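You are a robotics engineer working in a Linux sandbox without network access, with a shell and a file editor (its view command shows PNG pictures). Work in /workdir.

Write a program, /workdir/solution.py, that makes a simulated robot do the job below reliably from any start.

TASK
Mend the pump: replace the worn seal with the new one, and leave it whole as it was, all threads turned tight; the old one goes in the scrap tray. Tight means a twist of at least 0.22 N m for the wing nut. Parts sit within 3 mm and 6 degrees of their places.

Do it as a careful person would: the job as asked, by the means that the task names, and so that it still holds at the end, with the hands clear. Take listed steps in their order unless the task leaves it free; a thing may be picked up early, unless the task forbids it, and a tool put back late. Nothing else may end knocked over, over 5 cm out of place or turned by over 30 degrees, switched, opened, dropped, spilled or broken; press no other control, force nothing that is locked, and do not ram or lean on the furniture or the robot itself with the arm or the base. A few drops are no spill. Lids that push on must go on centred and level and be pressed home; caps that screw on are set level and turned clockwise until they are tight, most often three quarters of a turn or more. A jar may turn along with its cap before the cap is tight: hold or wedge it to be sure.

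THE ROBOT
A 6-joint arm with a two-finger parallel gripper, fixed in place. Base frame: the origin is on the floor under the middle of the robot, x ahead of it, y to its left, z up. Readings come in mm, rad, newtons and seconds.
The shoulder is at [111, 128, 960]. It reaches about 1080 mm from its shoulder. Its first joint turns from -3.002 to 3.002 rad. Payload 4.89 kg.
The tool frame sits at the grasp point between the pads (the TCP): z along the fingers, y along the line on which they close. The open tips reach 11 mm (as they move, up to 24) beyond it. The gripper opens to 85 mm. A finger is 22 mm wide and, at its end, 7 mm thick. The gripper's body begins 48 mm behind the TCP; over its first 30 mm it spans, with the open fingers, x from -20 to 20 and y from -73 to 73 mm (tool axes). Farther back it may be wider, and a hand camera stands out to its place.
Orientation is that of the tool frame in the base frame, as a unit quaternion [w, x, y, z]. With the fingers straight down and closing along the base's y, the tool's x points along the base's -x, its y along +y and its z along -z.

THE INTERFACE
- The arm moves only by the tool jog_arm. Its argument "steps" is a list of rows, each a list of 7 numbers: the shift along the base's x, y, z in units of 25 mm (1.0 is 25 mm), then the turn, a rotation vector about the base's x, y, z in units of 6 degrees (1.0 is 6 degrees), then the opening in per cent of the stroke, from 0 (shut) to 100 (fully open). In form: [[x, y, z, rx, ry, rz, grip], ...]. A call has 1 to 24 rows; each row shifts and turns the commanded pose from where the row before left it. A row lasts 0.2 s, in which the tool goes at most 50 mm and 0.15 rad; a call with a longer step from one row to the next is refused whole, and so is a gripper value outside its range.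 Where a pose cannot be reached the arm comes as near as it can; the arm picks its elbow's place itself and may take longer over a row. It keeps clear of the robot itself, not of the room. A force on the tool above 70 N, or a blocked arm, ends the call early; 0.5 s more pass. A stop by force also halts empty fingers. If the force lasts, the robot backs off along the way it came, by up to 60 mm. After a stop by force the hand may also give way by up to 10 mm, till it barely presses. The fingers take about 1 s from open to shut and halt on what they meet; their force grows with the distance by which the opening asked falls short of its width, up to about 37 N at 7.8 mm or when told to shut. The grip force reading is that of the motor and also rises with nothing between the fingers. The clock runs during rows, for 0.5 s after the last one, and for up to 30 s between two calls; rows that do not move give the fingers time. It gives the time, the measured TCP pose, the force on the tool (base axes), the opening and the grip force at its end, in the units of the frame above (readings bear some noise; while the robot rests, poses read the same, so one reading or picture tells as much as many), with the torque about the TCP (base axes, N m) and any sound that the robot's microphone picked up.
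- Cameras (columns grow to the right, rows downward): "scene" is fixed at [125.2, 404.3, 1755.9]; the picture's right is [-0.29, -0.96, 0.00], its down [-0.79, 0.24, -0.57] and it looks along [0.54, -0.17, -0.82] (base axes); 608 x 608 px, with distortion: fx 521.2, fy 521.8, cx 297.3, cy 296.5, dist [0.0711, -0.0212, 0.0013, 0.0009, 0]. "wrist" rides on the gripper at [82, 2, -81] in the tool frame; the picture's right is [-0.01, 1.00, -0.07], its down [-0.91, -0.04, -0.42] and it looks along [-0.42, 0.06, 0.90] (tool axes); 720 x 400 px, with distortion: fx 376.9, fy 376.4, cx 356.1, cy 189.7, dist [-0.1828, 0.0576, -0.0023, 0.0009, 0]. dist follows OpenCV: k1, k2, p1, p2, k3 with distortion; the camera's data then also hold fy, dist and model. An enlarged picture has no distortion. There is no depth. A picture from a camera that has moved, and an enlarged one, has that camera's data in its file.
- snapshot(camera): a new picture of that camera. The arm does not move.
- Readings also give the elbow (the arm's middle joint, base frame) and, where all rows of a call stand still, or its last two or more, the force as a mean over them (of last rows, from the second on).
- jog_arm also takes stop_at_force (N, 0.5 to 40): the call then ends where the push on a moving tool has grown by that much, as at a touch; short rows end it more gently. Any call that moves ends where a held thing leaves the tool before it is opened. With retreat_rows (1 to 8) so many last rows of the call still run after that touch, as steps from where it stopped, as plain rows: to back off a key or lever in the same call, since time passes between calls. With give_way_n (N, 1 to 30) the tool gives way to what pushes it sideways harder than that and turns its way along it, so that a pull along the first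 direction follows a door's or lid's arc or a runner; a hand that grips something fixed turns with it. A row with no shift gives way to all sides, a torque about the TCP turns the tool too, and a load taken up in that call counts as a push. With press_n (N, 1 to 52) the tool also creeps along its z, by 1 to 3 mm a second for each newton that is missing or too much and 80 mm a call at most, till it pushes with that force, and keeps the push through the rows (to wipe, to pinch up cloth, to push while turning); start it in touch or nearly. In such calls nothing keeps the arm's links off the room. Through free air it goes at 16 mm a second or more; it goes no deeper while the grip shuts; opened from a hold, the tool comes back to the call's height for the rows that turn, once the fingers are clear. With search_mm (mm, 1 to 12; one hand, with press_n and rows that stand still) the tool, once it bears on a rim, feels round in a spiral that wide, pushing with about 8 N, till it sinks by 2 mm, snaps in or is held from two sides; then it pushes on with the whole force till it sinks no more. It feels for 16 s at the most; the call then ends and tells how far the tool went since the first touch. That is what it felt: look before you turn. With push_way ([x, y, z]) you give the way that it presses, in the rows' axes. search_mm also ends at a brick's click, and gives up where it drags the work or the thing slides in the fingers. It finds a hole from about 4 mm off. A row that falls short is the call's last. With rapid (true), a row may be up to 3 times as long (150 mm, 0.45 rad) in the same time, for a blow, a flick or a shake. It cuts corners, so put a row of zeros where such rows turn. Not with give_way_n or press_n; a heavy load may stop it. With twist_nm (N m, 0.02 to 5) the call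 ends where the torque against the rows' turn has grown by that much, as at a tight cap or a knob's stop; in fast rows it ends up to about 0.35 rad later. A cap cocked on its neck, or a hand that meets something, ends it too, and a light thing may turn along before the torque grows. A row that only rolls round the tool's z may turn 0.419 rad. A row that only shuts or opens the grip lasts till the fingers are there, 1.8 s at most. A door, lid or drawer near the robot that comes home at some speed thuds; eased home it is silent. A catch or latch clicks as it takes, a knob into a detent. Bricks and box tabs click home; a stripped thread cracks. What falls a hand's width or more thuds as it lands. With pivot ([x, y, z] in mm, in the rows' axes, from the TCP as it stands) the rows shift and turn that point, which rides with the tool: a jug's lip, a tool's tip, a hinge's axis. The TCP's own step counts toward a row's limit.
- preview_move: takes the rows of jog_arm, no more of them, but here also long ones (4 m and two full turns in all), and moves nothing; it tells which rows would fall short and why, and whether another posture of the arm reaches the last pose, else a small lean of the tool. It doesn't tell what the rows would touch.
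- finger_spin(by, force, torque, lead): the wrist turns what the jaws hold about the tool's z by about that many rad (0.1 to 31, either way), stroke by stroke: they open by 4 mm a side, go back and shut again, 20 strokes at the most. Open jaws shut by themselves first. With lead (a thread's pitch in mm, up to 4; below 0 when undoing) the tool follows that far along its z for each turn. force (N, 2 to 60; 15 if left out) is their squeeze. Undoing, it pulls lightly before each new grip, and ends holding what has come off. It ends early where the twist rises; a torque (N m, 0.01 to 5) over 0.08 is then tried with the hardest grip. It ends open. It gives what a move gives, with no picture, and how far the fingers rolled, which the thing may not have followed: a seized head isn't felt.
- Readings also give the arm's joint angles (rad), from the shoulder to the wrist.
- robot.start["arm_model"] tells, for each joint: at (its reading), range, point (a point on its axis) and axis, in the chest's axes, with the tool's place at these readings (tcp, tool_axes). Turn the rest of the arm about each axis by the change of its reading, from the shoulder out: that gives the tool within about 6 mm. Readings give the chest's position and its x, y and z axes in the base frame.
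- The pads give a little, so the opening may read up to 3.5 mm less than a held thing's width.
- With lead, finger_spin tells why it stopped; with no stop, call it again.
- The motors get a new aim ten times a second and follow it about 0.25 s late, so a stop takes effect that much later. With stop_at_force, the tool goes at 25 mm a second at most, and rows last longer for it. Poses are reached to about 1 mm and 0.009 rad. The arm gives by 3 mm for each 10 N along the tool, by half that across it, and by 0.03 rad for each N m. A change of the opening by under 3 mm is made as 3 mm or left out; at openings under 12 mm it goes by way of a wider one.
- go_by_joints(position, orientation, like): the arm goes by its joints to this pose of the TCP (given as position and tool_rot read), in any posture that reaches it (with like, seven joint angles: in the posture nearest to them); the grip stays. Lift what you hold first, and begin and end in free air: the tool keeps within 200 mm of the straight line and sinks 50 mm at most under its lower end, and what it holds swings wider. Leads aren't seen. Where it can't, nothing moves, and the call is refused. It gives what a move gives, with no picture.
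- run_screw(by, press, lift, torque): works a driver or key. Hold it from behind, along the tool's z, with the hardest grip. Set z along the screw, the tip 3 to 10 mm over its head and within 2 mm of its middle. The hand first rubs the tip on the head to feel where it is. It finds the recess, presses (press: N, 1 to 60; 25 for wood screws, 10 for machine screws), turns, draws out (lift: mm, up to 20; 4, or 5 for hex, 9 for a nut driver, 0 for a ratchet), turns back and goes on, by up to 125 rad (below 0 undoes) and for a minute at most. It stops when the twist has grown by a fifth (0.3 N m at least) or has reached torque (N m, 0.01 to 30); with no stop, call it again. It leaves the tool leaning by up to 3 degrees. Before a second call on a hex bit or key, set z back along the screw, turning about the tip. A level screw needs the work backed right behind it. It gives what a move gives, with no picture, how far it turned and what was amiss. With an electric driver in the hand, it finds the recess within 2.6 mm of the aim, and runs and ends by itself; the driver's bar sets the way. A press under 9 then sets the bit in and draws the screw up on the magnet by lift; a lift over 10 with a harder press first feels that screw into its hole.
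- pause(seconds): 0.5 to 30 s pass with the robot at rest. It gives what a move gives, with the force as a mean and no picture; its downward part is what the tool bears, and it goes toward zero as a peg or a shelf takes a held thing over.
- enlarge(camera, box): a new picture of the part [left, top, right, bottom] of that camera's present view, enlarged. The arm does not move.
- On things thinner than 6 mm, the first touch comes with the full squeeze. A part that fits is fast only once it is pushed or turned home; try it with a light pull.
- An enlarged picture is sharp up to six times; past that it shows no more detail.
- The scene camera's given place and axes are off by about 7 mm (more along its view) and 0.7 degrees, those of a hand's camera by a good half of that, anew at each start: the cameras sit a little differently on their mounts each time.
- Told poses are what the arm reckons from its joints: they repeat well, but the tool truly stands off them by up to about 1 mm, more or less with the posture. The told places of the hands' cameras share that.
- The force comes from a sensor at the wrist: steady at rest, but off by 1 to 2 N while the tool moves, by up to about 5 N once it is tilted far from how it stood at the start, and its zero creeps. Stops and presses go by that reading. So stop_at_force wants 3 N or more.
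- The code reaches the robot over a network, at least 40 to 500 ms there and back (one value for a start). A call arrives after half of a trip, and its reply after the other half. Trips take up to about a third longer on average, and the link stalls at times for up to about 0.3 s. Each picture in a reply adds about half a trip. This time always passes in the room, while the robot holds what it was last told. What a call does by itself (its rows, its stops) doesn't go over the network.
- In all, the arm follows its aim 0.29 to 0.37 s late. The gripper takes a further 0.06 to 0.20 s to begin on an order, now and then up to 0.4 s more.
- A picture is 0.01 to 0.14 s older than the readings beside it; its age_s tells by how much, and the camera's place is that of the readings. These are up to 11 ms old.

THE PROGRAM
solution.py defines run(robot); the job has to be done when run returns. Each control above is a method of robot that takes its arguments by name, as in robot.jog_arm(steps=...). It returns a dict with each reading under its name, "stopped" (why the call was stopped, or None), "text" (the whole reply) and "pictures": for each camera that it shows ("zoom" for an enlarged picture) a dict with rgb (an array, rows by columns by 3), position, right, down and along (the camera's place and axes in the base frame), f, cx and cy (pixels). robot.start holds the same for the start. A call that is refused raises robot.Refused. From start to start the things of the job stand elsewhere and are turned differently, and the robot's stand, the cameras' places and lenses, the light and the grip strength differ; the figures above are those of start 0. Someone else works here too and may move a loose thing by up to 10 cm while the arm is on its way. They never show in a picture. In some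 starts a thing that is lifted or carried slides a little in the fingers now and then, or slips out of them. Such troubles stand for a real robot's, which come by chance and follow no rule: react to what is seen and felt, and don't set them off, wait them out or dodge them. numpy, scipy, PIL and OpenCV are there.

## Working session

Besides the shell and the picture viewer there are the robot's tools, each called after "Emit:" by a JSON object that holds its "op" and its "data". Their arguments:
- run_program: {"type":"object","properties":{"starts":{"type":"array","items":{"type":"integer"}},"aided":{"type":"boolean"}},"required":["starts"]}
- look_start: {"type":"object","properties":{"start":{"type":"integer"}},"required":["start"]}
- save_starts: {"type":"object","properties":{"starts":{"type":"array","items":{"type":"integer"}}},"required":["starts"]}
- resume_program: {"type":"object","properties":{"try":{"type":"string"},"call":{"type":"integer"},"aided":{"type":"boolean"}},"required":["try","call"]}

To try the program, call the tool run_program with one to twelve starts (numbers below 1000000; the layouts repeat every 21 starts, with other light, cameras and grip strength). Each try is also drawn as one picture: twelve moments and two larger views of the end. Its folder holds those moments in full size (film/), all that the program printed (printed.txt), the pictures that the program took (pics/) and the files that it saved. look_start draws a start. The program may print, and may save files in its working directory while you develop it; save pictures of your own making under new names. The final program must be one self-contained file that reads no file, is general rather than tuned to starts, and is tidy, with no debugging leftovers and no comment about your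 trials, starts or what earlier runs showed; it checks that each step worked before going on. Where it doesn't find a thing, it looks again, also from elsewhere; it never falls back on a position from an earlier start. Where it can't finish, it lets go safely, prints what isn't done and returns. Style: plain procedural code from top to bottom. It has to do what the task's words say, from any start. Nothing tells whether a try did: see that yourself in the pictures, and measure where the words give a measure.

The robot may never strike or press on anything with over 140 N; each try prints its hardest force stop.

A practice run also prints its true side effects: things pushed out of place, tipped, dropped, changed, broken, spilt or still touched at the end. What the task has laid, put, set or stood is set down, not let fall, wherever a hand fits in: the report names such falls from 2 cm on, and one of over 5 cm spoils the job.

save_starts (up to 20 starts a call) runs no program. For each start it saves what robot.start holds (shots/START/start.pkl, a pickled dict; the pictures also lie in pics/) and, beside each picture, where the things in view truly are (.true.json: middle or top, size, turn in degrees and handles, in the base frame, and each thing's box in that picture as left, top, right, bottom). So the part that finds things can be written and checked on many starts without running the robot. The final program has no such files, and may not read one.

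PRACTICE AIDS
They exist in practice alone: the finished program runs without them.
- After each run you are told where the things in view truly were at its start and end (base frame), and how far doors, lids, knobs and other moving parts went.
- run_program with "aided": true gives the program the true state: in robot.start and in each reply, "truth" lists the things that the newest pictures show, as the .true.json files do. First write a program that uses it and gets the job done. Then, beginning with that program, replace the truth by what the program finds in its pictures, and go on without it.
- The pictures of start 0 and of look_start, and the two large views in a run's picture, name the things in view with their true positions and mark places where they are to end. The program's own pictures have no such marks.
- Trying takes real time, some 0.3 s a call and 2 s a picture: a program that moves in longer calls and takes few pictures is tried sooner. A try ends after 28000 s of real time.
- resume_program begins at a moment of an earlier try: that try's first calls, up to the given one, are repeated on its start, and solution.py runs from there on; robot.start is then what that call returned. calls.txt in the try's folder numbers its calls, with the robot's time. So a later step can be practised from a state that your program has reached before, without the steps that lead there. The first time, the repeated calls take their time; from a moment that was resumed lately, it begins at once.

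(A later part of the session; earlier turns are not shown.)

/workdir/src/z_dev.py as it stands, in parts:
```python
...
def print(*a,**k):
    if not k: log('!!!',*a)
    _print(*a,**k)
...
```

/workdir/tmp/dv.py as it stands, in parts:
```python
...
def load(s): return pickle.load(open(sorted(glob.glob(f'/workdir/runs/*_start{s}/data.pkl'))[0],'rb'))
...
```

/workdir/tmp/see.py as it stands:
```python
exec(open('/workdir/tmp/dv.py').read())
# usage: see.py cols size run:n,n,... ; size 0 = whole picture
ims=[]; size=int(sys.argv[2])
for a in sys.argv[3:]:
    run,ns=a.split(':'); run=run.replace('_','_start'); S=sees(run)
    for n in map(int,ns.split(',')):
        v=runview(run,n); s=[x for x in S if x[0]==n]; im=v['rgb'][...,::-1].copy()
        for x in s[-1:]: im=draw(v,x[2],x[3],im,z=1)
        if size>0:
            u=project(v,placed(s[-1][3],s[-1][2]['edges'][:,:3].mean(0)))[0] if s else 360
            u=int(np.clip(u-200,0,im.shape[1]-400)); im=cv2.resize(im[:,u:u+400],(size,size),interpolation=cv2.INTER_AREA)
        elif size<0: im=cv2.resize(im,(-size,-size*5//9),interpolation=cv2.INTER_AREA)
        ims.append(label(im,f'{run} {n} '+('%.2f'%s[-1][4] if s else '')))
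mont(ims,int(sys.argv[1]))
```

Emit:
{"op": "run_program", "data": {"starts": [0,1,2,4,5,6], "aided": true}}

```text
start 0: the program ran to its end; ended at 611 s after 310 calls; force stops 0; side effects: none; picture: runs/019_start0/film.png
truly, at the start (base frame, mm): pool pump motor middle [609.0, 415.0, 838.0], turned -69.0 degrees; new seal middle [874.0, 371.0, 752.0], turned 120.0 degrees; brass impeller middle [605.0, 414.0, 911.0], turned -69.0 degrees; pump casing middle [600.0, 412.0, 910.0], turned -69.0 degrees; wing nut middle [664.0, 436.0, 935.0], turned -69.0 degrees; wing nut middle [557.0, 454.0, 936.0], turned 61.0 degrees; wing nut middle [595.0, 352.0, 935.0], turned -69.0 degrees; tray top [722.0, 578.0, 746.0], turned -50.0 degrees
truly, at the end (base frame, mm): pool pump motor middle [607.0, 415.0, 838.0], turned -67.0 degrees; new seal middle [604.0, 413.0, 878.0], turned 128.0 degrees; seal spring middle [603.0, 413.0, 893.0], turned -62.0 degrees; brass impeller middle [821.0, 228.0, 753.0], turned -75.0 degrees; pump casing middle [456.0, 696.0, 785.0], turned -46.0 degrees; wing nut middle [456.0, 472.0, 753.0], turned 40.0 degrees; wing nut middle [480.0, 552.0, 753.0], turned -139.0 degrees; wing nut middle [713.0, 252.0, 753.0], turned 11.0 degrees; worn seal middle [724.0, 584.0, 753.0], turned -60.0 degrees; tray top [722.0, 578.0, 746.0], turned -50.0 degrees; seal card middle [863.0, 353.0, 743.0], turned -6.0 degrees
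truly, parts that move: white mailer right inner wall turns from 90 (shut) to 0 (open) degrees: 0 at the start, 0 to 0 on the way, 0 at the end
While trying to fit the impeller: the impeller slipped out of the fingers.
es)
                ~~~~~~~~^^^^^^^^^^^^^^
  File "solution.py", line 176, in in_sight
    seen = sample(view["valid"], project(view, points).reshape(len(points), -1, 2)).reshape(points.shape[:-1]) > 0
           ~~~~~~^^^^^^^^^^^^^^^^^^^^^^^^^^^^^^^^^^^^^^^^^^^^^^^^^^^^^^^^^^^^^^^^^^
  File "solution.py", line 169, in sample
    return cv2.remap(image, pixels[..., 0], pixels[..., 1], cv2.INTER_LINEAR)
           ~~~~~~~~~^^^^^^^^^^^^^^^^^^^^^^^^^^^^^^^^^^^^^^^^^^^^^^^^^^^^^^^^^
cv2.error: OpenCV(4.12.0) /io/opencv/modules/imgproc/src/imgwarp.cpp:1713: error: (-215:Assertion failed) dst.cols < SHRT_MAX && dst.rows < SHRT_MAX && src.cols < SHRT_MAX && src.rows < SHRT_MAX in function 'remap'

start 1: the program ran to its end; ended at 500 s after 319 calls; force stops 0; side effects: none; picture: runs/019_start1/film.png
truly, at the start (base frame, mm): pool pump motor middle [805.0, 371.0, 835.0], turned -69.0 degrees; new seal middle [889.0, 147.0, 755.0], turned -42.0 degrees; pump casing middle [796.0, 368.0, 903.0], turned -69.0 degrees; wing nut middle [856.0, 391.0, 928.0], turned 122.0 degrees; wing nut middle [756.0, 407.0, 926.0], turned -69.0 degrees; wing nut middle [792.0, 312.0, 928.0], turned 73.0 degrees; tray top [621.0, 509.0, 749.0], turned -52.0 degrees
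truly, at the end (base frame, mm): pool pump motor middle [804.0, 371.0, 835.0], turned -68.0 degrees; brass impeller middle [801.0, 369.0, 904.0], turned -69.0 degrees; pump casing middle [420.0, 557.0, 786.0], turned -46.0 degrees; wing nut middle [720.0, 256.0, 756.0], turned -165.0 degrees; wing nut middle [660.0, 308.0, 756.0], turned 165.0 degrees; worn seal middle [623.0, 510.0, 756.0], turned -48.0 degrees; tray top [621.0, 509.0, 749.0], turned -52.0 degrees; carbon brush box middle [396.0, 758.0, 774.0], turned 65.0 degrees; scrap tray middle [621.0, 509.0, 757.0], turned -52.0 degrees; bearing box middle [213.0, 660.0, 754.0], turned -1.0 degrees; white mailer right inner wall middle [169.0, 701.0, 747.0], turned to 0.0 degrees (shut 90.0, open 0.0); white mailer right wall top middle [142.0, 722.0, 747.0], turned to 0.0 degrees (shut 90.0, open 0.0); white mailer right outer wall middle [114.0, 743.0, 747.0], turned to 0.0 degrees (shut 90.0, open 0.0)
truly, parts that move: white mailer right inner wall turns from 90 (shut) to 0 (open) degrees: 0 at the start, 0 to 0 on the way, 0 at the end; white mailer right wall top turns from 90 (shut) to 0 (open) degrees: 0 at the start, 0 to 0 on the way, 0 at the end; white mailer right outer wall turns from 90 (shut) to 0 (open) degrees: 0 at the start, 0 to 0 on the way, 0 at the end; white mailer right back ear turns from 90 (shut) to 0 (open) degrees: 0 at the start, 0 to 0 on the way, 0 at the end; white mailer right front ear turns from 90 (shut) to 0 (open) degrees: -0 at the start, -0 to -0 on the way, -0 at the end; white mailer right lid wing turns from 90 (shut) to 0 (open) degrees: 0 at the start, 0 to 0 on the way, 0 at the end
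While trying to fit the casing: the casing is not where it was.
es)
                ~~~~~~~~^^^^^^^^^^^^^^
  File "solution.py", line 176, in in_sight
    seen = sample(view["valid"], project(view, points).reshape(len(points), -1, 2)).reshape(points.shape[:-1]) > 0
           ~~~~~~^^^^^^^^^^^^^^^^^^^^^^^^^^^^^^^^^^^^^^^^^^^^^^^^^^^^^^^^^^^^^^^^^^
  File "solution.py", line 169, in sample
    return cv2.remap(image, pixels[..., 0], pixels[..., 1], cv2.INTER_LINEAR)
           ~~~~~~~~~^^^^^^^^^^^^^^^^^^^^^^^^^^^^^^^^^^^^^^^^^^^^^^^^^^^^^^^^^
cv2.error: OpenCV(4.12.0) /io/opencv/modules/imgproc/src/imgwarp.cpp:1713: error: (-215:Assertion failed) dst.cols < SHRT_MAX && dst.rows < SHRT_MAX && src.cols < SHRT_MAX && src.rows < SHRT_MAX in function 'remap'

start 2: the program ran to its end; ended at 477 s after 292 calls; force stops 0; side effects: none; picture: runs/019_start2/film.png
truly, at the start (base frame, mm): pool pump motor middle [865.0, 303.0, 830.0], turned -34.0 degrees; new seal middle [888.0, 85.0, 752.0], turned 147.0 degrees; pump casing middle [860.0, 296.0, 895.0], turned -34.0 degrees; wing nut middle [894.0, 347.0, 917.0], turned 120.0 degrees; wing nut middle [807.0, 304.0, 918.0], turned -131.0 degrees; wing nut middle [888.0, 250.0, 918.0], turned -58.0 degrees; tray top [652.0, 215.0, 747.0], turned -155.0 degrees
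truly, at the end (base frame, mm): pool pump motor middle [866.0, 305.0, 830.0], turned -35.0 degrees; new seal middle [864.0, 302.0, 866.0], turned -154.0 degrees; seal spring middle [864.0, 302.0, 879.0], turned 45.0 degrees; brass impeller middle [640.0, 400.0, 753.0], turned -61.0 degrees; pump casing middle [732.0, 534.0, 782.0], turned -61.0 degrees; wing nut middle [766.0, 399.0, 753.0], turned 149.0 degrees; wing nut middle [797.0, 164.0, 753.0], turned 14.0 degrees; wing nut middle [725.0, 341.0, 753.0], turned 0.0 degrees; pump leaflet middle [1115.0, 339.0, 884.0], turned -53.0 degrees; seal card middle [899.0, 101.0, 744.0], turned -58.0 degrees
While trying to fit the spring: the spring is not where it was.
es)
                ~~~~~~~~^^^^^^^^^^^^^^
  File "solution.py", line 176, in in_sight
    seen = sample(view["valid"], project(view, points).reshape(len(points), -1, 2)).reshape(points.shape[:-1]) > 0
           ~~~~~~^^^^^^^^^^^^^^^^^^^^^^^^^^^^^^^^^^^^^^^^^^^^^^^^^^^^^^^^^^^^^^^^^^
  File "solution.py", line 169, in sample
    return cv2.remap(image, pixels[..., 0], pixels[..., 1], cv2.INTER_LINEAR)
           ~~~~~~~~~^^^^^^^^^^^^^^^^^^^^^^^^^^^^^^^^^^^^^^^^^^^^^^^^^^^^^^^^^
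cv2.error: OpenCV(4.12.0) /io/opencv/modules/imgproc/src/imgwarp.cpp:1713: error: (-215:Assertion failed) dst.cols < SHRT_MAX && dst.rows < SHRT_MAX && src.cols < SHRT_MAX && src.rows < SHRT_MAX in function 'remap'

start 4: the program ran to its end; ended at 107 s after 66 calls; force stops 0; side effects: none; picture: runs/019_start4/film.png
truly, at the start (base frame, mm): pool pump motor middle [805.0, 427.0, 824.0], turned -72.0 degrees; new seal middle [1007.0, 195.0, 750.0], turned -42.0 degrees; pump casing middle [797.0, 424.0, 886.0], turned -72.0 degrees; wing nut middle [852.0, 442.0, 907.0], turned -72.0 degrees; wing nut middle [762.0, 462.0, 908.0], turned -35.0 degrees; wing nut middle [790.0, 373.0, 908.0], turned -41.0 degrees; tray top [658.0, 577.0, 746.0], turned -44.0 degrees
truly, at the end (base frame, mm): pool pump motor middle [816.0, 431.0, 824.0], turned -13.0 degrees; new seal middle [733.0, 304.0, 748.0], turned -32.0 degrees; brass impeller middle [816.0, 427.0, 887.0], turned -13.0 degrees; pump casing middle [815.0, 423.0, 886.0], turned -12.0 degrees; wing nut middle [827.0, 480.0, 907.0], turned 112.0 degrees; wing nut middle [765.0, 411.0, 908.0], turned 24.0 degrees; wing nut middle [855.0, 391.0, 908.0], turned 18.0 degrees; tray top [658.0, 577.0, 746.0], turned -44.0 degrees; scrap tray middle [658.0, 577.0, 754.0], turned -44.0 degrees; pump leaflet middle [1148.0, 442.0, 875.0], turned -42.0 degrees; seal card middle [1004.0, 207.0, 743.0], turned -49.0 degrees
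While trying to take off the first wing nut: the first wing nut is not where it was.
While trying to take off the first wing nut: the pump is not where it was.
es)
                ~~~~~~~~^^^^^^^^^^^^^^
  File "solution.py", line 176, in in_sight
    seen = sample(view["valid"], project(view, points).reshape(len(points), -1, 2)).reshape(points.shape[:-1]) > 0
           ~~~~~~^^^^^^^^^^^^^^^^^^^^^^^^^^^^^^^^^^^^^^^^^^^^^^^^^^^^^^^^^^^^^^^^^^
  File "solution.py", line 169, in sample
    return cv2.remap(image, pixels[..., 0], pixels[..., 1], cv2.INTER_LINEAR)
           ~~~~~~~~~^^^^^^^^^^^^^^^^^^^^^^^^^^^^^^^^^^^^^^^^^^^^^^^^^^^^^^^^^
cv2.error: OpenCV(4.12.0) /io/opencv/modules/imgproc/src/imgwarp.cpp:1713: error: (-215:Assertion failed) dst.cols < SHRT_MAX && dst.rows < SHRT_MAX && src.cols < SHRT_MAX && src.rows < SHRT_MAX in function 'remap'

start 5: the program ran to its end; ended at 940 s after 621 calls; force stops 0; side effects: none; picture: runs/019_start5/film.png
truly, at the start (base frame, mm): pool pump motor middle [880.0, 236.0, 834.0], turned -68.0 degrees; new seal middle [935.0, 88.0, 750.0], turned 178.0 degrees; pump casing middle [871.0, 233.0, 904.0], turned -68.0 degrees; wing nut middle [932.0, 258.0, 929.0], turned 68.0 degrees; wing nut middle [829.0, 272.0, 927.0], turned -68.0 degrees; wing nut middle [868.0, 175.0, 928.0], turned -164.0 degrees; tray top [714.0, 510.0, 745.0], turned -62.0 degrees
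truly, at the end (base frame, mm): pool pump motor middle [889.0, 234.0, 834.0], turned -100.0 degrees; brass impeller middle [885.0, 235.0, 905.0], turned -100.0 degrees; pump casing middle [880.0, 235.0, 904.0], turned -101.0 degrees; wing nut middle [796.0, 121.0, 751.0], turned -143.0 degrees; wing nut middle [813.0, 359.0, 751.0], turned -34.0 degrees; wing nut middle [846.0, 188.0, 927.0], turned -156.0 degrees; worn seal middle [716.0, 511.0, 752.0], turned -60.0 degrees; tray top [714.0, 510.0, 745.0], turned -62.0 degrees; seal card middle [937.0, 75.0, 742.0], turned -49.0 degrees; pump leaflet middle [1173.0, 342.0, 879.0], turned -52.0 degrees
While trying to fit and tighten the third wing nut: the third wing nut is not where it was.
While trying to fit and tighten the third wing nut: the pump is not where it was.
es)
                ~~~~~~~~^^^^^^^^^^^^^^
  File "solution.py", line 176, in in_sight
    seen = sample(view["valid"], project(view, points).reshape(len(points), -1, 2)).reshape(points.shape[:-1]) > 0
           ~~~~~~^^^^^^^^^^^^^^^^^^^^^^^^^^^^^^^^^^^^^^^^^^^^^^^^^^^^^^^^^^^^^^^^^^
  File "solution.py", line 169, in sample
    return cv2.remap(image, pixels[..., 0], pixels[..., 1], cv2.INTER_LINEAR)
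           ~~~~~~~~~^^^^^^^^^^^^^^^^^^^^^^^^^^^^^^^^^^^^^^^^^^^^^^^^^^^^^^^^^
cv2.error: OpenCV(4.12.0) /io/opencv/modules/imgproc/src/imgwarp.cpp:1713: error: (-215:Assertion failed) dst.cols < SHRT_MAX && dst.rows < SHRT_MAX && src.cols < SHRT_MAX && src.rows < SHRT_MAX in function 'remap'

start 6: the program ran to its end; ended at 725 s after 430 calls; force stops 0; side effects: none; picture: runs/019_start6/film.png
truly, at the start (base frame, mm): pool pump motor middle [797.0, 199.0, 825.0], turned -69.0 degrees; new seal middle [968.0, -122.0, 750.0], turned 101.0 degrees; pump casing middle [790.0, 196.0, 889.0], turned -69.0 degrees; wing nut middle [846.0, 217.0, 912.0], turned 145.0 degrees; wing nut middle [752.0, 233.0, 911.0], turned -69.0 degrees; wing nut middle [785.0, 144.0, 911.0], turned -69.0 degrees; tray top [709.0, 418.0, 745.0], turned -67.0 degrees
truly, at the end (base frame, mm): 
While trying to fit the impeller: the impeller does not go on.
While trying to fit the impeller: the impeller is not where it was.
es)
                ~~~~~~~~^^^^^^^^^^^^^^
  File "solution.py", line 176, in in_sight
    seen = sample(view["valid"], project(view, points).reshape(len(points), -1, 2)).reshape(points.shape[:-1]) > 0
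           ~~~~~~^^^^^^^^^^^^^^^^^^^^^^^^^^^^^^^^^^^^^^^^^^^^^^^^^^^^^^^^^^^^^^^^^^
  File "solution.py", line 169, in sample
    return cv2.remap(image, pixels[..., 0], pixels[..., 1], cv2.INTER_LINEAR)
           ~~~~~~~~~^^^^^^^^^^^^^^^^^^^^^^^^^^^^^^^^^^^^^^^^^^^^^^^^^^^^^^^^^
cv2.error: OpenCV(4.12.0) /io/opencv/modules/imgproc/src/imgwarp.cpp:1713: error: (-215:Assertion failed) dst.cols < SHRT_MAX && dst.rows < SHRT_MAX && src.cols < SHRT_MAX && src.rows < SHRT_MAX in function 'remap'
```

```bash
cd /workdir; for d in runs/019_*; do echo $d; grep -E "TIGHT|CHECKPOINT 17" $d/log.txt | cut -c1-150; done
```

```text
runs/019_start0
runs/019_start1
runs/019_start2
runs/019_start4
runs/019_start5
runs/019_start6
```

```bash
cd /workdir && tmp/L 019_4 52 62 200; echo; grep -n "fit and tighten the third" runs/019_start5/log.txt | head -1; tmp/L 019_5 352 440 150 | sed -E 's/<screw_on//; s/ln [0-9.]+ //' | awk 'NR<60 || NR%2==0'
```

```text
 52 85 SEE track_pump<check_pump CLOSED_PUMP [52] [802.03 425.62 743.37] [0. 0. 34.17] k 0.884 sup 0.75
 53 87 reaches<grip_hub [844.9 455.8 925.2] ln 2.8 rl 1.62 F [0.0,-0.4,0.5] T [0.05,0.0,0.01] w 30.0 
 54 89 set_opening<grip_hub [845.7 457. 925.5] ln 3.0 rl 1.62 F [4.76,2.83,0.51] T [0.12,0.09,0.09] w 3.6 
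 55 92 turn_nut<unscrew [845. 462.8 936.7] ln 4.5 rl -3.01 F [5.4,17.3,15.3] T [0.76,0.06,-0.32] w 4.4 
 55 92 !!! While trying to take off the first wing nut: the first wing nut is not where it was.
 56 95 set_opening<clear_hand [845.3 469.7 932.5] ln 5.2 rl -3.00 F [3.35,7.57,-3.21] T [0.12,-0.13,-0.15] w 22.8 
 57 96 reaches<rise [845. 454.9 961.4] ln 5.1 rl -3.02 F [0.1,-0.7,0.2] T [0.09,0.04,-0.02] w 22.0 
 58 97 reaches<travel [845. 455. 970.2] ln 5.1 rl -3.02 F [0.4,-0.1,-0.1] T [0.01,0.06,-0.02] w 60.1 
 59 101 reaches<travel [801.2 424.4 969.6] ln 0.3 rl -0.23 F [0.6,0.2,0.2] T [-0.03,0.09,0.0] w 60.1 
 60 102 reaches<travel [801.1 424.7 968.5] ln 0.3 rl -0.23 F [0.1,-0.1,0.5] T [0.02,0.02,-0.01] w 60.1 
 61 102 SEE track_pump<check_pump CLOSED_PUMP [61] [807.1 421.22 743.37] [0. 0. 20.74] k 0.884 sup 0.14
 61 102 !!! While trying to take off the first wing nut: the pump is not where it was.
 62 104 reaches<travel [801.1 425.8 993. ] ln 0.3 rl -0.01 F [0.3,-0.3,0.3] T [0.06,0.05,-0.02] w 60.1 

422: 351  600 === CHECKPOINT 13 call 351 rt 638 fit and tighten the third wing nut
 352 602 reaches<travel [739.7 268.1 992.5] rl 0.46 F [-0.6,-0.3,-0.5] T [0.05,-0.08,0.0] w 45.1 
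 353 604 reaches<travel [739.3 268.8 816.1] rl 0.45 F [-0.9,0.6,-0.2] T [-0.08,-0.13,-0.01] w 45.1 
 354 604 SEE recognise<pick_up NUT [354] [741.64 268.09 740.6 ] [0. 0. 164.87] k 1.003 sup 0.77
 355 606 reaches<grasp [741.2 267.5 791.9] rl 0.45 F [-1.1,0.0,-0.2] T [-0.01,-0.17,0.01] w 31.9 
 356 607 reaches<touches [741.9 267.8 766.4] rl 0.45 F [-1.6,-0.4,0.3] T [0.06,-0.23,-0.02] w 31.9 
 357 607 SEE recognise<grasp NUT [357] [741.96 267.93 740.6 ] [0. 0. 164.6] k 1.003 sup 0.79
 358 608 reaches<settle [741.9 267.8 766.6] rl 0.45 F [-1.6,-0.2,0.8] T [0.03,-0.22,-0.02] w 31.9 
 359 610 set_opening<grasp [741.9 267.8 766.6] rl 0.45 F [-1.61,-0.27,0.64] T [0.05,-0.23,-0.02] w 14.3 
 360 610 SEE look_in_hand<look_in_hand NUT [360] [741.91 267.67 740.61] [-0.11 0.05 164.45] k 1.003 sup 0.80
 360 610 SEE look_in_hand<look_in_hand NUT [360] [748.7 265.43 733.99] [-3.78 -10.04 164.58] k 1.003 sup 0.66
 360 610 HOLD third wing nut True [-0.03 0.03 25.99] [-0.06 -0.22] est [741.91 267.67 740.61] true ([741.0,268.0,751.0],-15.0,0,741.0)
 361 611 reaches<rise [741.7 268. 786.5] rl 0.45 F [-0.7,-0.4,-1.0] T [0.05,-0.09,0.01] w 14.3 
 362 613 reaches<travel [741.6 267.8 992.8] rl 0.45 F [-0.9,0.0,-0.7] T [0.0,-0.14,0.0] w 14.3 
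 363 618 reaches<travel [868.5 173.1 993.3] rl -2.98 F [-0.7,0.2,-0.9] T [-0.03,-0.11,-0.01] w 14.3 
 364 619 reaches<travel [867.5 174.5 979.7] rl -2.98 F [-0.6,0.1,0.0] T [-0.02,-0.08,-0.01] w 14.3 
 365 619 SEE look_in_hand<look_in_hand NUT [365] [867.64 174.11 953.71] [-0.99 -0.21 -7.3 ] k 1.003 sup 0.82
 365 619 SEE look_in_hand<look_in_hand NUT [365] [864.21 174.83 951.2 ] [2.07 7.88 -7.67] k 1.003 sup 0.64
 365 619 HOLD third wing nut True [0.07 0.28 25.99] [-0.08 -0.74] est [867.64 174.11 953.71] true ([868.0,175.0,965.0],173.0,1,954.0)
 366 619 SEE track_pump<check_pump CLOSED_PUMP [366] [876.27 234.25 740.6 ] [0. 0. 21.68] k 1.003 sup 0.71
 367 619 SEE start_thread BARE_STUD [367] [868.8 173.25 917.16] [0. 0. 21.68] k 1.003 sup 0.42
 368 621 reaches<touches [867.8 174.6 954.7] rl -2.98 F [-0.9,-0.1,-0.1] T [0.0,-0.15,0.0] w 14.3 
 368 621 SINK third wing nut False 4.5 [0.37 -0.19 11.56] entry 9.0
 369 622 reaches<settle [867.8 174.3 953.9] rl -2.98 F [-1.3,-0.1,0.3] T [0.0,-0.19,-0.01] w 14.3 
 370 623 reaches<settle [867.7 174.4 954.7] rl -2.98 F [-1.3,-0.1,0.2] T [0.02,-0.2,0.0] w 14.3 
 371 624 reaches<settle [867.7 174.4 954.6] rl -2.98 F [-1.2,-0.1,0.0] T [0.02,-0.19,0.01] w 14.3 
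 372 626 reaches<touches [867.8 174.3 949.5] rl -2.98 F [-0.6,-0.3,-0.1] T [0.04,-0.12,0.01] w 14.3 STOP5
 372 626 SINK third wing nut True 4.5 [0.28 -0.27 6.35] entry 9.0
 373 631 start_thread [867.8 174.2 948.6] rl 3.02 F [-2.0,0.8,6.6] T [-0.02,-0.08,0.03] w 14.3 
 374 632 comes_off<start_thread [867.8 174.3 948.6] rl 3.02 F [-1.01,0.48,-4.56] T [0.01,-0.15,0.0] w 14.3 
 375 637 take_new_grip<tighten [867.9 174.5 974.8] rl -3.02 F [-0.7,0.1,-0.1] T [-0.01,-0.09,-0.01] w 31.2 
 376 639 reaches<grip_hub [867.6 174.4 949.7] rl -3.02 F [-0.9,0.3,-0.2] T [-0.05,-0.11,-0.01] w 31.2 
 377 640 set_opening<grip_hub [867.5 174.4 949.6] rl -3.02 F [-1.04,0.33,0.18] T [-0.06,-0.18,-0.02] w 14.1 
 378 644 turn_nut<tighten [867.7 174.2 948.7] rl 3.02 F [0.7,-1.5,2.0] T [0.04,-0.07,0.02] w 13.6 
 379 649 take_new_grip<tighten [867.5 174.4 973. ] rl -3.02 F [-0.8,-0.2,-1.0] T [0.01,-0.13,-0.01] w 31.7 
 380 650 reaches<grip_hub [867.4 174.4 947.5] rl -3.02 F [-1.0,-0.9,-0.3] T [0.12,-0.16,-0.01] w 31.7 
 381 652 set_opening<grip_hub [867.7 174.3 947.7] rl -3.02 F [-0.19,-0.74,-0.02] T [0.08,-0.2,0.0] w 13.6 
 382 655 turn_nut<tighten [867.7 174.2 946.7] rl 3.02 F [1.2,-2.2,2.6] T [0.05,-0.06,0.03] w 13.6 
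 383 660 take_new_grip<tighten [867.5 174.5 970.9] rl -3.02 F [-0.8,0.0,-0.3] T [0.0,-0.11,-0.01] w 31.7 
 384 661 reaches<grip_hub [867.5 174.3 946.4] rl -3.02 F [-0.7,-0.2,-0.2] T [0.05,-0.1,0.01] w 31.7 
 385 663 set_opening<grip_hub [867.7 174.4 946.5] rl -3.02 F [-0.33,-0.2,-0.19] T [0.12,-0.18,0.02] w 13.6 
 386 666 turn_nut<tighten [867.8 174.2 945.6] rl 3.02 F [1.2,-1.5,2.3] T [-0.03,-0.01,0.03] w 13.6 
 387 671 take_new_grip<tighten [867.4 174.4 970.1] rl -3.02 F [-1.1,0.0,-0.7] T [0.01,-0.18,-0.02] w 31.7 
 388 672 reaches<grip_hub [867.4 174.5 945.2] rl -3.02 F [-0.2,-0.4,0.0] T [0.06,-0.03,0.01] w 31.7 
 389 674 set_opening<grip_hub [867.6 174.5 945.2] rl -3.02 F [0.2,-0.27,-0.21] T [0.02,-0.05,0.04] w 13.6 
 390 677 turn_nut<tighten [867.6 174. 944.3] rl 3.02 F [1.3,-2.1,1.7] T [0.0,-0.01,0.04] w 13.6 
 391 682 take_new_grip<tighten [867.2 174.6 968.8] rl -3.02 F [-0.6,-0.1,-0.6] T [0.02,-0.08,0.01] w 31.7 
 392 683 reaches<grip_hub [867.3 174.5 944.2] rl -3.02 F [-0.5,-0.4,-0.4] T [0.07,-0.07,-0.01] w 31.7 
 393 684 set_opening<grip_hub [867.6 174.3 944.3] rl -3.02 F [0.6,-1.03,-0.05] T [0.12,-0.12,0.01] w 13.6 
 394 690 turn_nut<tighten [869.5 174.3 943.8] rl 0.07 F [6.4,0.7,-0.1] T [0.1,-0.31,0.04] w 13.6 
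 395 695 turn_nut<tighten [867.5 174.2 943.3] rl 3.02 F [1.1,-2.4,-0.4] T [-0.01,-0.09,0.03] w 13.6 
 396 700 take_new_grip<tighten [867.6 174.2 969.3] rl -3.02 F [-1.1,-0.3,-1.1] T [0.07,-0.18,0.0] w 31.7 
 397 701 reaches<grip_hub [866.7 174.4 943.6] rl -3.01 F [-1.2,-0.2,-0.3] T [0.04,-0.17,-0.01] w 31.7 
 398 702 set_opening<grip_hub [866.9 174.3 943.9] rl -3.02 F [-0.21,-0.2,-0.09] T [-0.03,-0.16,0.03] w 13.6 
 399 708 turn_nut<tighten [869.5 174.1 943.6] rl 0.07 F [7.2,0.1,0.1] T [0.13,-0.28,0.03] w 13.6 
 400 711 turn_nut<tighten [868.2 172.7 943.4] rl 1.24 F [-0.6,0.0,0.0] T [0.01,-0.19,-0.12] w 13.6 stopped in row 10: the torque grew by the am
 401 712 tighten<tighten [868.2 172.7 943.3] rl 1.24 F [-0.85,-0.38,-0.21] T [-0.02,-0.19,-0.04] w 13.6 
 402 713 turn_nut<tighten [868.2 172.5 943.3] rl 1.29 F [-0.8,-0.7,-0.8] T [0.0,-0.18,-0.25] w 13.6 stopped in row 3: the torque grew by the am
 403 714 tighten<tighten [868.3 172.5 943.3] rl 1.29 F [-0.8,-1.33,-0.66] T [0.0,-0.17,-0.07] w 13.6 
 404 715 turn_nut<tighten [868.2 172.5 943.3] rl 1.36 F [-1.1,-1.2,-1.1] T [0.08,-0.21,-0.28] w 13.6 stopped in row 3: the torque grew by the a
 405 716 tighten<tighten [868.2 172.5 943.3] rl 1.35 F [-1.09,-1.58,-0.74] T [0.1,-0.21,-0.12] w 13.6 
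 407 719 tighten<tighten [868.1 172.4 943.3] rl 1.43 F [-0.28,-1.6,-0.02] T [0.03,-0.14,-0.09] w 13.6 
 409 721 tighten<tighten [868. 172.5 943.3] rl 1.50 F [-0.75,-1.58,-0.05] T [0.12,-0.08,-0.14] w 14.1 
 411 723 tighten<tighten [867.8 172.5 943.3] rl 1.59 F [-0.98,-1.31,-0.73] T [-0.04,-0.12,-0.13] w 13.6 
 413 725 tighten<tighten [867.7 172.4 943.3] rl 1.66 F [-1.29,-2.31,-0.48] T [0.15,-0.18,-0.1] w 13.6 
 415 727 tighten<tighten [867.8 172.2 943.3] rl 1.72 F [-1.33,-1.76,-0.55] T [0.15,-0.08,-0.13] w 13.6 
 417 729 tighten<tighten [867.7 172.3 943.3] rl 1.76 F [-0.86,-0.65,-0.06] T [0.04,-0.26,-0.08] w 13.6 
 419 731 tighten<tighten [867.6 172.3 943.3] rl 1.81 F [-1.07,-0.55,-0.24] T [0.05,-0.09,-0.1] w 13.6 
 421 733 tighten<tighten [867.6 172.4 943.3] rl 1.86 F [-1.21,-0.57,-0.2] T [-0.02,0.0,-0.12] w 13.6 
 423 735 tighten<tighten [867.6 172.6 943.3] rl 1.91 F [-0.56,-0.15,-0.12] T [0.0,0.01,-0.14] w 13.6 
 425 738 tighten<tighten [867.6 173. 943.3] rl 1.97 F [-1.52,-0.92,-0.76] T [0.16,-0.29,-0.12] w 13.6 
 427 740 tighten<tighten [867.6 173.2 943.3] rl 2.01 F [-1.4,-0.9,-0.65] T [0.1,-0.24,-0.13] w 13.6 
 429 742 tighten<tighten [867.7 173.5 943.3] rl 2.06 F [-0.67,-0.1,-0.84] T [0.09,-0.13,-0.07] w 13.6 
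 431 744 tighten<tighten [867.8 173.6 943.2] rl 2.09 F [-0.74,-0.5,-0.46] T [0.02,-0.09,-0.14] w 13.6 
 433 746 tighten<tighten [868. 173.9 943.2] rl 2.13 F [-0.15,0.52,-0.47] T [-0.06,-0.14,0.0] w 13.6 
 435 748 tighten<tighten [868. 174. 943.2] rl 2.14 F [-0.32,-0.39,-0.24] T [0.14,-0.15,-0.09] w 13.6 
 437 750 tighten<tighten [867.9 173.9 943.2] rl 2.15 F [-1.57,-0.94,-0.35] T [0.03,-0.18,-0.12] w 13.6 
 439 752 tighten<tighten [867.9 173.9 943.2] rl 2.20 F [-0.71,-0.04,-0.54] T [0.03,-0.03,-0.07] w 13.6 
```

```bash
cd /workdir && grep -E "SEE|ONPUMP" runs/019_start2/log.txt | tail -4 | cut -c1-170;  grep -E "SEE|ONPUMP" runs/019_start1/log.txt | tail -2| cut -c1-170; grep -E "SEE|ONPUMP" runs/019_start6/log.txt | tail -2| cut -c1-170; python3 tmp/see.py 3 420 019_4:52 019_5:366,367 019_2:285 019_1:317 019_6:428
```

```text
 286  472   ONPUMP spring False [ 0.    0.   -0.36] ([864.0, 302.0, 879.0], 45.0, 0, 872.0)
 288  473   SEE track_pump<check_pump<look_at_pump OPEN_PUMP [288] [864.49 302.74 742.84] [ 0.    0.   55.17] k 0.935 sup 0.76
 289  473   SEE find_on_pump<find_on_pump<find_again SPRING [289] [864.49 302.74 871.29] [ 0.    0.   55.17] k 0.935 sup 0.27
 289  473   ONPUMP spring False [-0.23 -0.07 -0.36] ([864.0, 302.0, 879.0], 45.0, 0, 872.0)
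 313  493   SEE recognise<pick_up<take CASING [313] [424.1  561.05 744.22] [ 0.   0.  44.9] k 0.979 sup 0.50
 316  496   SEE recognise<grasp<pick_up CASING [316] [424.01 560.74 744.22] [ 0.    0.   44.63] k 0.979 sup 0.28
 424  716   SEE recognise<pick_up<take IMPELLER [424] [587.94 313.99 741.47] [ 0.    0.   14.77] k 0.911 sup 0.90
 427  720   SEE recognise<grasp<pick_up IMPELLER [427] [588.92 315.16 741.47] [ 0.    0.   14.89] k 0.911 sup 0.08Traceback (most recent call last):
  File "/workdir/tmp/see.py", line 7, in <module>
    v=runview(run,n); s=[x for x in S if x[0]==n]; im=v['rgb'][...,::-1].copy()
  File "<string>", line 43, in runview
FileNotFoundError: [Errno 2] No such file or directory: '/workdir/runs/019_start1/v/317.pkl'
```

```bash
cd /workdir && python3 tmp/see.py 3 420 019_4:52 019_5:366,367 019_2:286 019_1:316 019_6:427
```

```text
(no output)
```

View /workdir/tmp/m.png

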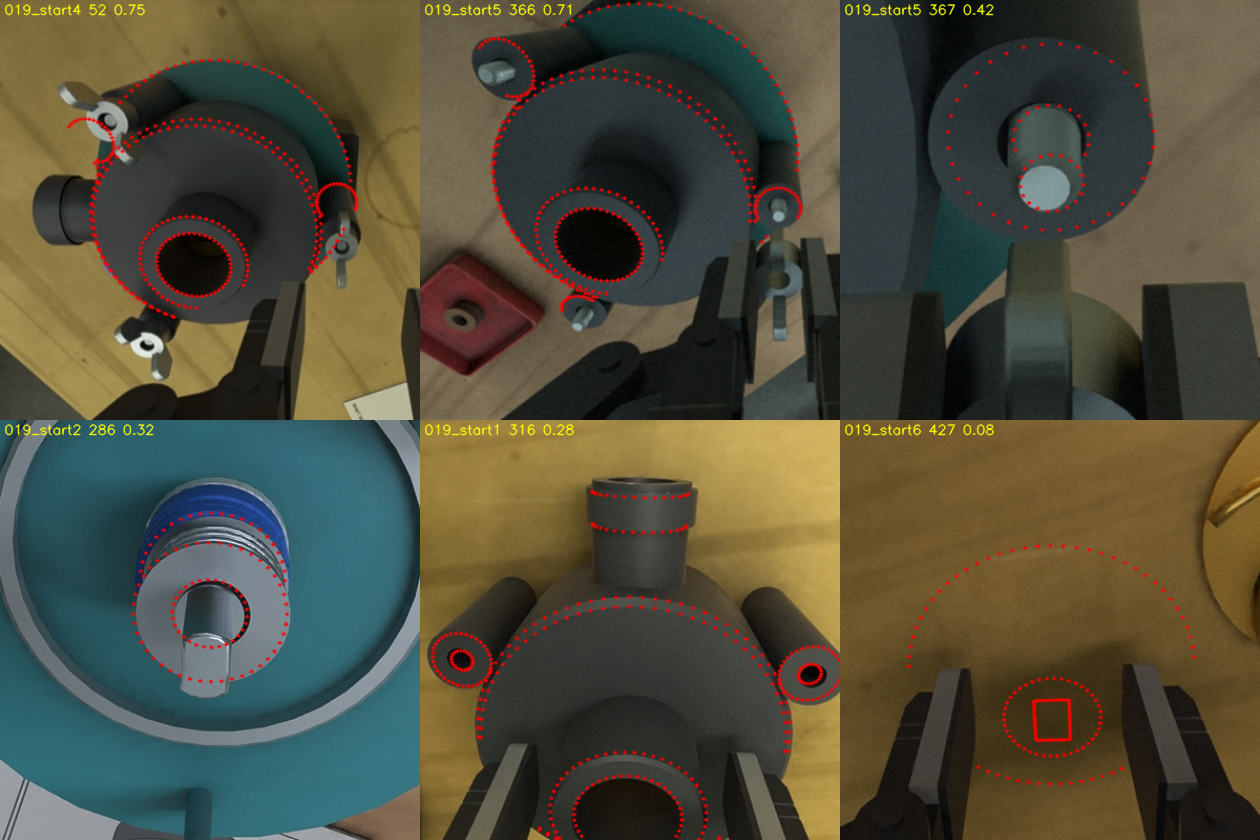

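```bash
cd /workdir && tmp/L 019_0 298 308 170 | grep -v "look_in_hand<look"; echo; grep -E "SINK impeller|HOLD impeller" runs/019_start6/log.txt | sed -E 's/ +/ /g' | cut -c1-150 | awk 'NR<14 || NR%6==0'; grep -h "HOLD" runs/019_start*/log.txt | awk '{print}' | python3 -c "
import sys,re
prev={}
for l in sys.stdin:
    m=re.match(r'\s*(\d+)\s+\d+\s+HOLD (.*) (True|False) \[(.*?)\] \[(.*?)\]',l); o=list(map(float,(m[4]+' '+m[5]).split()))
    if m[3]=='False' or abs(o[0])>1.2 or abs(o[3])>2.5 or abs(o[4])>2.5: print(re.sub(' +',' ',l.strip())[:170])
" | head -30; grep -h SINK runs/019_start[0125]/log.txt | grep True | sed -E 's/ +/ /g'| head -50
```

```text
 298 595 reaches<grasp [819.6 227.9 793.4] ln 0.3 rl -0.14 F [0.0,0.1,0.0] T [0.01,-0.02,0.0] w 39.5 
 299 597 reaches<touches [819.9 227.6 776.9] ln 0.3 rl -0.15 F [0.0,-0.4,-0.4] T [0.07,-0.02,0.01] w 39.5 
 300 597 SEE recognise<grasp IMPELLER [300] [820.64 227.88 741.58] [0. 0. 15.39] k 1.040 sup 0.79
 301 599 reaches<settle [819.9 227.6 777. ] ln 0.3 rl -0.15 F [0.1,-0.5,-0.1] T [0.08,0.0,0.02] w 39.5 
 302 600 reaches<settle [819.9 227.6 777. ] ln 0.3 rl -0.15 F [0.1,-0.4,-0.3] T [0.06,-0.01,0.01] w 39.5 
 303 601 reaches<settle [821. 227.6 776.9] ln 0.4 rl -0.14 F [0.3,-0.1,0.1] T [0.02,0.02,0.01] w 39.5 
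 304 603 set_opening<grasp [821. 227.6 777.1] ln 0.4 rl -0.14 F [0.07,-0.13,0.14] T [0.05,-0.01,0.02] w 24.4 
 305 603 HOLD impeller True [0.2 0.09 35.54] [0.48 -0.13] est [820.56 227.68 741.57] true ([820.0,228.0,753.0],-75.0,0,742.0)
 306 605 reaches<rise [820.8 227.4 796.8] ln 0.4 rl -0.14 F [-0.4,0.4,-2.7] T [-0.04,-0.08,0.01] w 24.4 
 307 607 reaches<travel [820.6 227.5 1011.3] ln 0.2 rl -0.14 F [-0.3,0.0,-0.6] T [0.0,-0.05,0.02] w 0.0 heard: thud stopped in row 6: the held thing left the tool; the co
 307 607 !!! While trying to fit the impeller: the impeller slipped out of the fingers.
 308 609 set_opening<clear_hand [820.7 227.5 1011. ] ln 0.2 rl -0.14 F [-0.29,-0.05,-0.53] T [-0.03,-0.06,0.02] w 16.8 

 188 400 HOLD impeller True [ 0.4 0.05 33.91] [-0.21 -0.34] est [794.14 198.8 880.59] true ([794.0, 198.0, 890.0], -67.0, 0, 880.0)
 193 407 HOLD impeller True [ 0.22 0.35 33.91] [-0.11 -0.32] est [595.86 303.79 781.39] true ([794.0, 198.0, 959.0], -67.0, 0, 949.0)
 312 574 HOLD impeller True [ 0.39 -0.04 33.54] [0.03 0.38] est [595.65 303.58 741.46] true ([596.0, 303.0, 751.0], -75.0, 0, 741.0)
 317 581 HOLD impeller True [ 0.47 -0.27 33.54] [-0.01 0.52] est [794.3 198.39 926.66] true ([795.0, 198.0, 936.0], -67.0, 0, 926.0)
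 319 584 SINK impeller False 6 [ 0.15 -0.03 20.27] entry 17.4
 322 588 SINK impeller True 6 [ 0.25 -0.03 14.37] entry 17.4
 324 589 HOLD impeller True [-0.11 -0.07 33.53] [-0. 0.39] est [794.67 198.67 901.47] true ([794.0, 198.0, 911.0], -75.0, 0, 901.0)
 327 594 SINK impeller True 6 [-0.18 0.06 14.48] entry 17.4
 329 595 HOLD impeller True [ 0.36 -0.22 33.53] [0.02 0.37] est [793.62 198.26 902.07] true ([794.0, 198.0, 911.0], -75.0, 0, 902.0)
 331 599 SINK impeller True 6 [ 0.57 -0.07 14.68] entry 17.4
 333 600 HOLD impeller True [-0.02 -0.27 33.52] [0.06 0.31] est [795.06 198.44 901.68] true ([795.0, 198.0, 911.0], -75.0, 0, 902.0)
 335 604 SINK impeller True 6 [-0.15 -0.22 14.59] entry 17.4
 337 605 HOLD impeller True [-0.08 -0.06 33.52] [0.07 0.22] est [793.96 199.37 901.68] true ([794.0, 199.0, 911.0], -75.0, 0, 901.0)
 347 618 SINK impeller True 6 [ 0.86 0.33 14.69] entry 17.4
 359 633 SINK impeller True 6 [-0.43 -0.16 14.7 ] entry 17.4
 373 649 SINK impeller True 6 [ 1.35 -0.28 15.5 ] entry 17.4
 387 666 SINK impeller True 6 [-0.58 0.42 15.21] entry 17.4
 402 683 SINK impeller True 6 [-0.17 -2.3 16.9 ] entry 17.4
242 499 HOLD new seal True [ 1.45 0.04 24.7 ] [-0.37 -0.13] est [873.09 371.32 744.7 ] true ([873.0, 371.0, 751.0], 120.0, 0, 744.0)
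247 507 HOLD new seal True [ 2.03 0.08 22.67] [-0.42 -0.1 ] est [602.83 413.19 951.01] true ([603.0, 413.0, 958.0], 127.0, 0, 950.0)
89 181 HOLD second wing nut True [ 1.73 -0.36 26.26] [-0.03 0.24] est [756.35 405.66 940.35] true ([755.0, 406.0, 949.0], 173.0, 0, 939.0)
222 379 HOLD new seal True [ 2.32 0.42 23.77] [-0.2 -0.65] est [888.48 147.56 748.64] true ([889.0, 148.0, 755.0], -43.0, 0, 747.0)
227 385 HOLD new seal True [ 2.26 -0.01 23.77] [-0.15 -0.58] est [801.96 369.46 940.41] true ([802.0, 370.0, 946.0], -22.0, 1, 939.0)
235 392 HOLD new seal True [ 1.86 0.1 23.76] [-0.19 -0.55] est [801.24 370.01 916.44] true ([801.0, 371.0, 922.0], -22.0, 1, 915.0)
60 119 HOLD first wing nut True [ 1.84 0.15 26.28] [0.27 0.22] est [898.44 349.29 932.48] true ([896.0, 349.0, 940.0], -14.0, 3, 930.0)
64 127 HOLD first wing nut True [ 1.78 0.18 26.27] [0.34 0.32] est [763.78 400.14 782.54] true ([766.0, 400.0, 790.0], 149.0, 3, 779.0)
172 328 HOLD impeller True [ 1.26 0.38 34.61] [-0.13 -0.13] est [639.12 400.22 782.8 ] true ([640.0, 400.0, 792.0], -61.0, 0, 782.0)
40 65 HOLD new seal True [ 1.52 -0.18 27.92] [-12.23 0.26] est [1006.87 193.95 745.34] true ([1007.0, 194.0, 750.0], -42.0, 0, 744.0)
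45 73 HOLD new seal True [ 2.1 0.02 27.81] [-12.38 0.29] est [731.34 304.21 782.9 ] true ([732.0, 304.0, 788.0], -31.0, 1, 781.0)
104 227 HOLD second wing nut True [ 1.34 -0.01 26.3 ] [ 0.07 -0.01] est [829.04 268.92 941.6 ] true ([829.0, 269.0, 951.0], 161.0, 1, 940.0)
109 237 HOLD second wing nut True [ 1.22 0.19 26.3 ] [-0.1 0.18] est [812.28 358.93 780.1 ] true ([812.0, 359.0, 790.0], -60.0, 0, 779.0)
104 236 HOLD second wing nut True [ 1.44 0.29 26.11] [-0.4 0.1] est [751.84 231.08 926.09] true ([752.0, 231.0, 934.0], 161.0, 0, 924.0)
 253 516 SINK new seal True 6 [-0.73 -0.08 46.82] entry 49.6
 254 519 SINK new seal True 12 [-0.47 0.01 44.42] entry 49.6
 289 582 SINK spring True 6 [-0.07 0.32 -0.76] entry 34.7
 233 391 SINK new seal True 6 [-0.41 0.21 45.71] entry 46.7
 239 397 SINK new seal True 6 [ 0.38 -0.22 45.31] entry 46.7
 240 399 SINK new seal True 12 [ 0.08 -0.22 45.11] entry 46.7
 278 455 SINK spring True 6 [ 0.17 -0.01 -1.25] entry 32.7
 305 485 SINK impeller True 6 [-0.24 -0.34 -0.11] entry 18.7
 243 413 SINK new seal True 6 [ 0.11 -0.11 40.55] entry 44.6
 281 469 SINK spring True 6 [-0.76 -0.02 -0.36] entry 31.2
 260 474 SINK new seal True 6 [-0.22 0.36 45.29] entry 47.9
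 261 476 SINK new seal True 12 [ 0.08 0.16 40.99] entry 47.9
 296 530 SINK spring True 6 [ 0.37 -0.6 -0.75] entry 33.5
 321 558 SINK impeller True 6 [ 0.2 -0.14 -0.29] entry 19.2
 346 596 SINK casing True 6 [-0. 0.54 -0.21] entry 64.2
 372 626 SINK third wing nut True 4.5 [ 0.28 -0.27 6.35] entry 9.0
```

```bash
cd /workdir && tmp/L 019_0 253 268 140 | grep -v "SEE" | sed -E 's/ln [0-9.]+ rl [-0-9.]+//; s/ T \[[^]]*\]//'; for s in 1 2 5 6; do grep -E "SINK new seal False (18|23|12)" runs/019_start$s/log.txt| sed -E 's/ +/ /g'; done; grep track_pump runs/019_start6/log.txt | sed -E 's/ +/ /g; s/SEE [a-z_<]+//'; python3 - <<'E'
import pickle
for n in (30,188,318):
    import glob
    f=min(glob.glob('/workdir/runs/019_start6/v/*.pkl'),key=lambda f:abs(int(f[-7:-4])-n))
    print(f[-7:],[(t['name'],t['yaw']) for t in pickle.load(open(f,'rb'))[5] if 'motor' in t['name'] or 'impel' in t['name']])
E
```

```text
 253 516 reaches<touches [604.9 414. 940.3]  F [0.8,0.0,-0.2] w 25.2 STOP7
 253 516 SINK new seal True 6 [-0.73 -0.08 46.82] entry 49.6
 254 519 reaches<touches [605.2 414.1 937.9]  F [0.3,0.3,-1.4] w 28.8 STOP7
 254 519 SINK new seal True 12 [-0.47 0.01 44.42] entry 49.6
 255 524 reaches<touches [605.6 413.8 908.6]  F [-2.2,-1.6,13.0] w 29.1 
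 256 528 reaches<touches [605.4 414.1 894. ]  F [-3.4,-2.5,18.8] w 29.1 
 256 528 SINK new seal False 18 [-0.24 0.06 0.52] entry 49.6
 257 530 set_opening<release [605.4 414.1 894. ]  F [0.17,-0.34,0.18] w 44.5 
 258 532 reaches<rise [605.6 413.8 907.4]  F [0.1,0.0,-0.7] w 44.5 
 259 533 set_opening<press_seal [605. 415.3 910.3]  F [-1.59,2.65,3.83] w 16.5 
 260 534 reaches<settle [604.8 414.9 910.2]  F [1.6,6.2,5.1] w 17.1 
 261 536 reaches<settle [604.8 414.9 910.2]  F [1.4,5.8,5.1] w 16.8 
 262 537 reaches<settle [604.7 414.8 910.2]  F [2.5,7.2,5.2] w 16.8 
 263 539 reaches<touches [604.7 413.5 910.4]  F [-0.1,0.2,0.3] w 16.5 STOP2
 264 542 press_seal<put_on_shaft [604.5 413.6 909.7]  F [-2.12,0.45,21.54] w 16.8 
 265 545 press_seal<put_on_shaft [604.4 413.5 909.7]  F [-5.13,-2.18,46.95] w 17.1 
 266 547 reaches<rise [603.7 412. 909.8]  F [-0.6,-0.5,0.6] w 16.5 
 267 548 reaches<rise [603.6 412.3 950.1]  F [-0.1,-0.6,-0.7] w 16.5 
 268 550 reaches<travel [602.8 412.7 998. ]  F [-0.5,-0.5,-1.1] w 59.9 
 242 408 SINK new seal False 18 [0.02 0.03 1.11] entry 46.7
 245 421 SINK new seal False 12 [ 0.19 -0.02 -0.66] entry 44.6
 263 485 SINK new seal False 18 [ 0.08 0.18 -0.52] entry 47.9
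 264 508 SINK new seal False 12 [ 0.37 0.15 -0.65] entry 43.5
 33 58  CLOSED_PUMP [33] [793.73 198.69 741.47] [ 0. 0. 22.33] k 0.911 sup 0.72
 72 152  CLOSED_PUMP [72] [794.04 198.85 741.47] [ 0. 0. 22.79] k 0.911 sup 0.74
 115 257  CLOSED_PUMP [115] [793.96 199.18 741.47] [ 0. 0. 22.73] k 0.911 sup 0.76
 159 362  CLOSED_PUMP [159] [794.04 198.63 741.47] [ 0. 0. 23.52] k 0.911 sup 0.76
 179 391  OPEN_PUMP [179] [794.38 198.62 741.47] [ 0. 0. 22.61] k 0.911 sup 0.66
 201 419  OPEN_PUMP [201] [794.28 198.53 741.47] [ 0. 0. 22.57] k 0.911 sup 0.84
 221 446  OPEN_PUMP [221] [793.97 198.32 741.47] [ 0. 0. 22.61] k 0.911 sup 0.83
 257 491  OPEN_PUMP [257] [794.07 198.74 741.47] [ 0. 0. 22.48] k 0.911 sup 0.80
 276 529  OPEN_PUMP [276] [794.23 198.38 741.47] [ 0. 0. 22.55] k 0.911 sup 0.86
 292 546  OPEN_PUMP [292] [794.2 198.43 741.47] [ 0. 0. 22.47] k 0.911 sup 0.82
 301 562  OPEN_PUMP [301] [794.21 198.52 741.47] [ 0. 0. 22.54] k 0.911 sup 0.83
 318 581  OPEN_PUMP [318] [794.31 198.47 741.47] [ 0. 0. 14.82] k 0.911 sup 0.48
 421 711  OPEN_PUMP [421] [794. 198.57 741.47] [ 0. 0. 22.62] k 0.911 sup 0.82
033.pkl [('pool pump motor', -69.0), ('brass impeller', -69.0)]
188.pkl [('pool pump motor', -67.0), ('brass impeller', -67.0)]
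318.pkl [('pool pump motor', -67.0), ('brass impeller', -67.0)]
```

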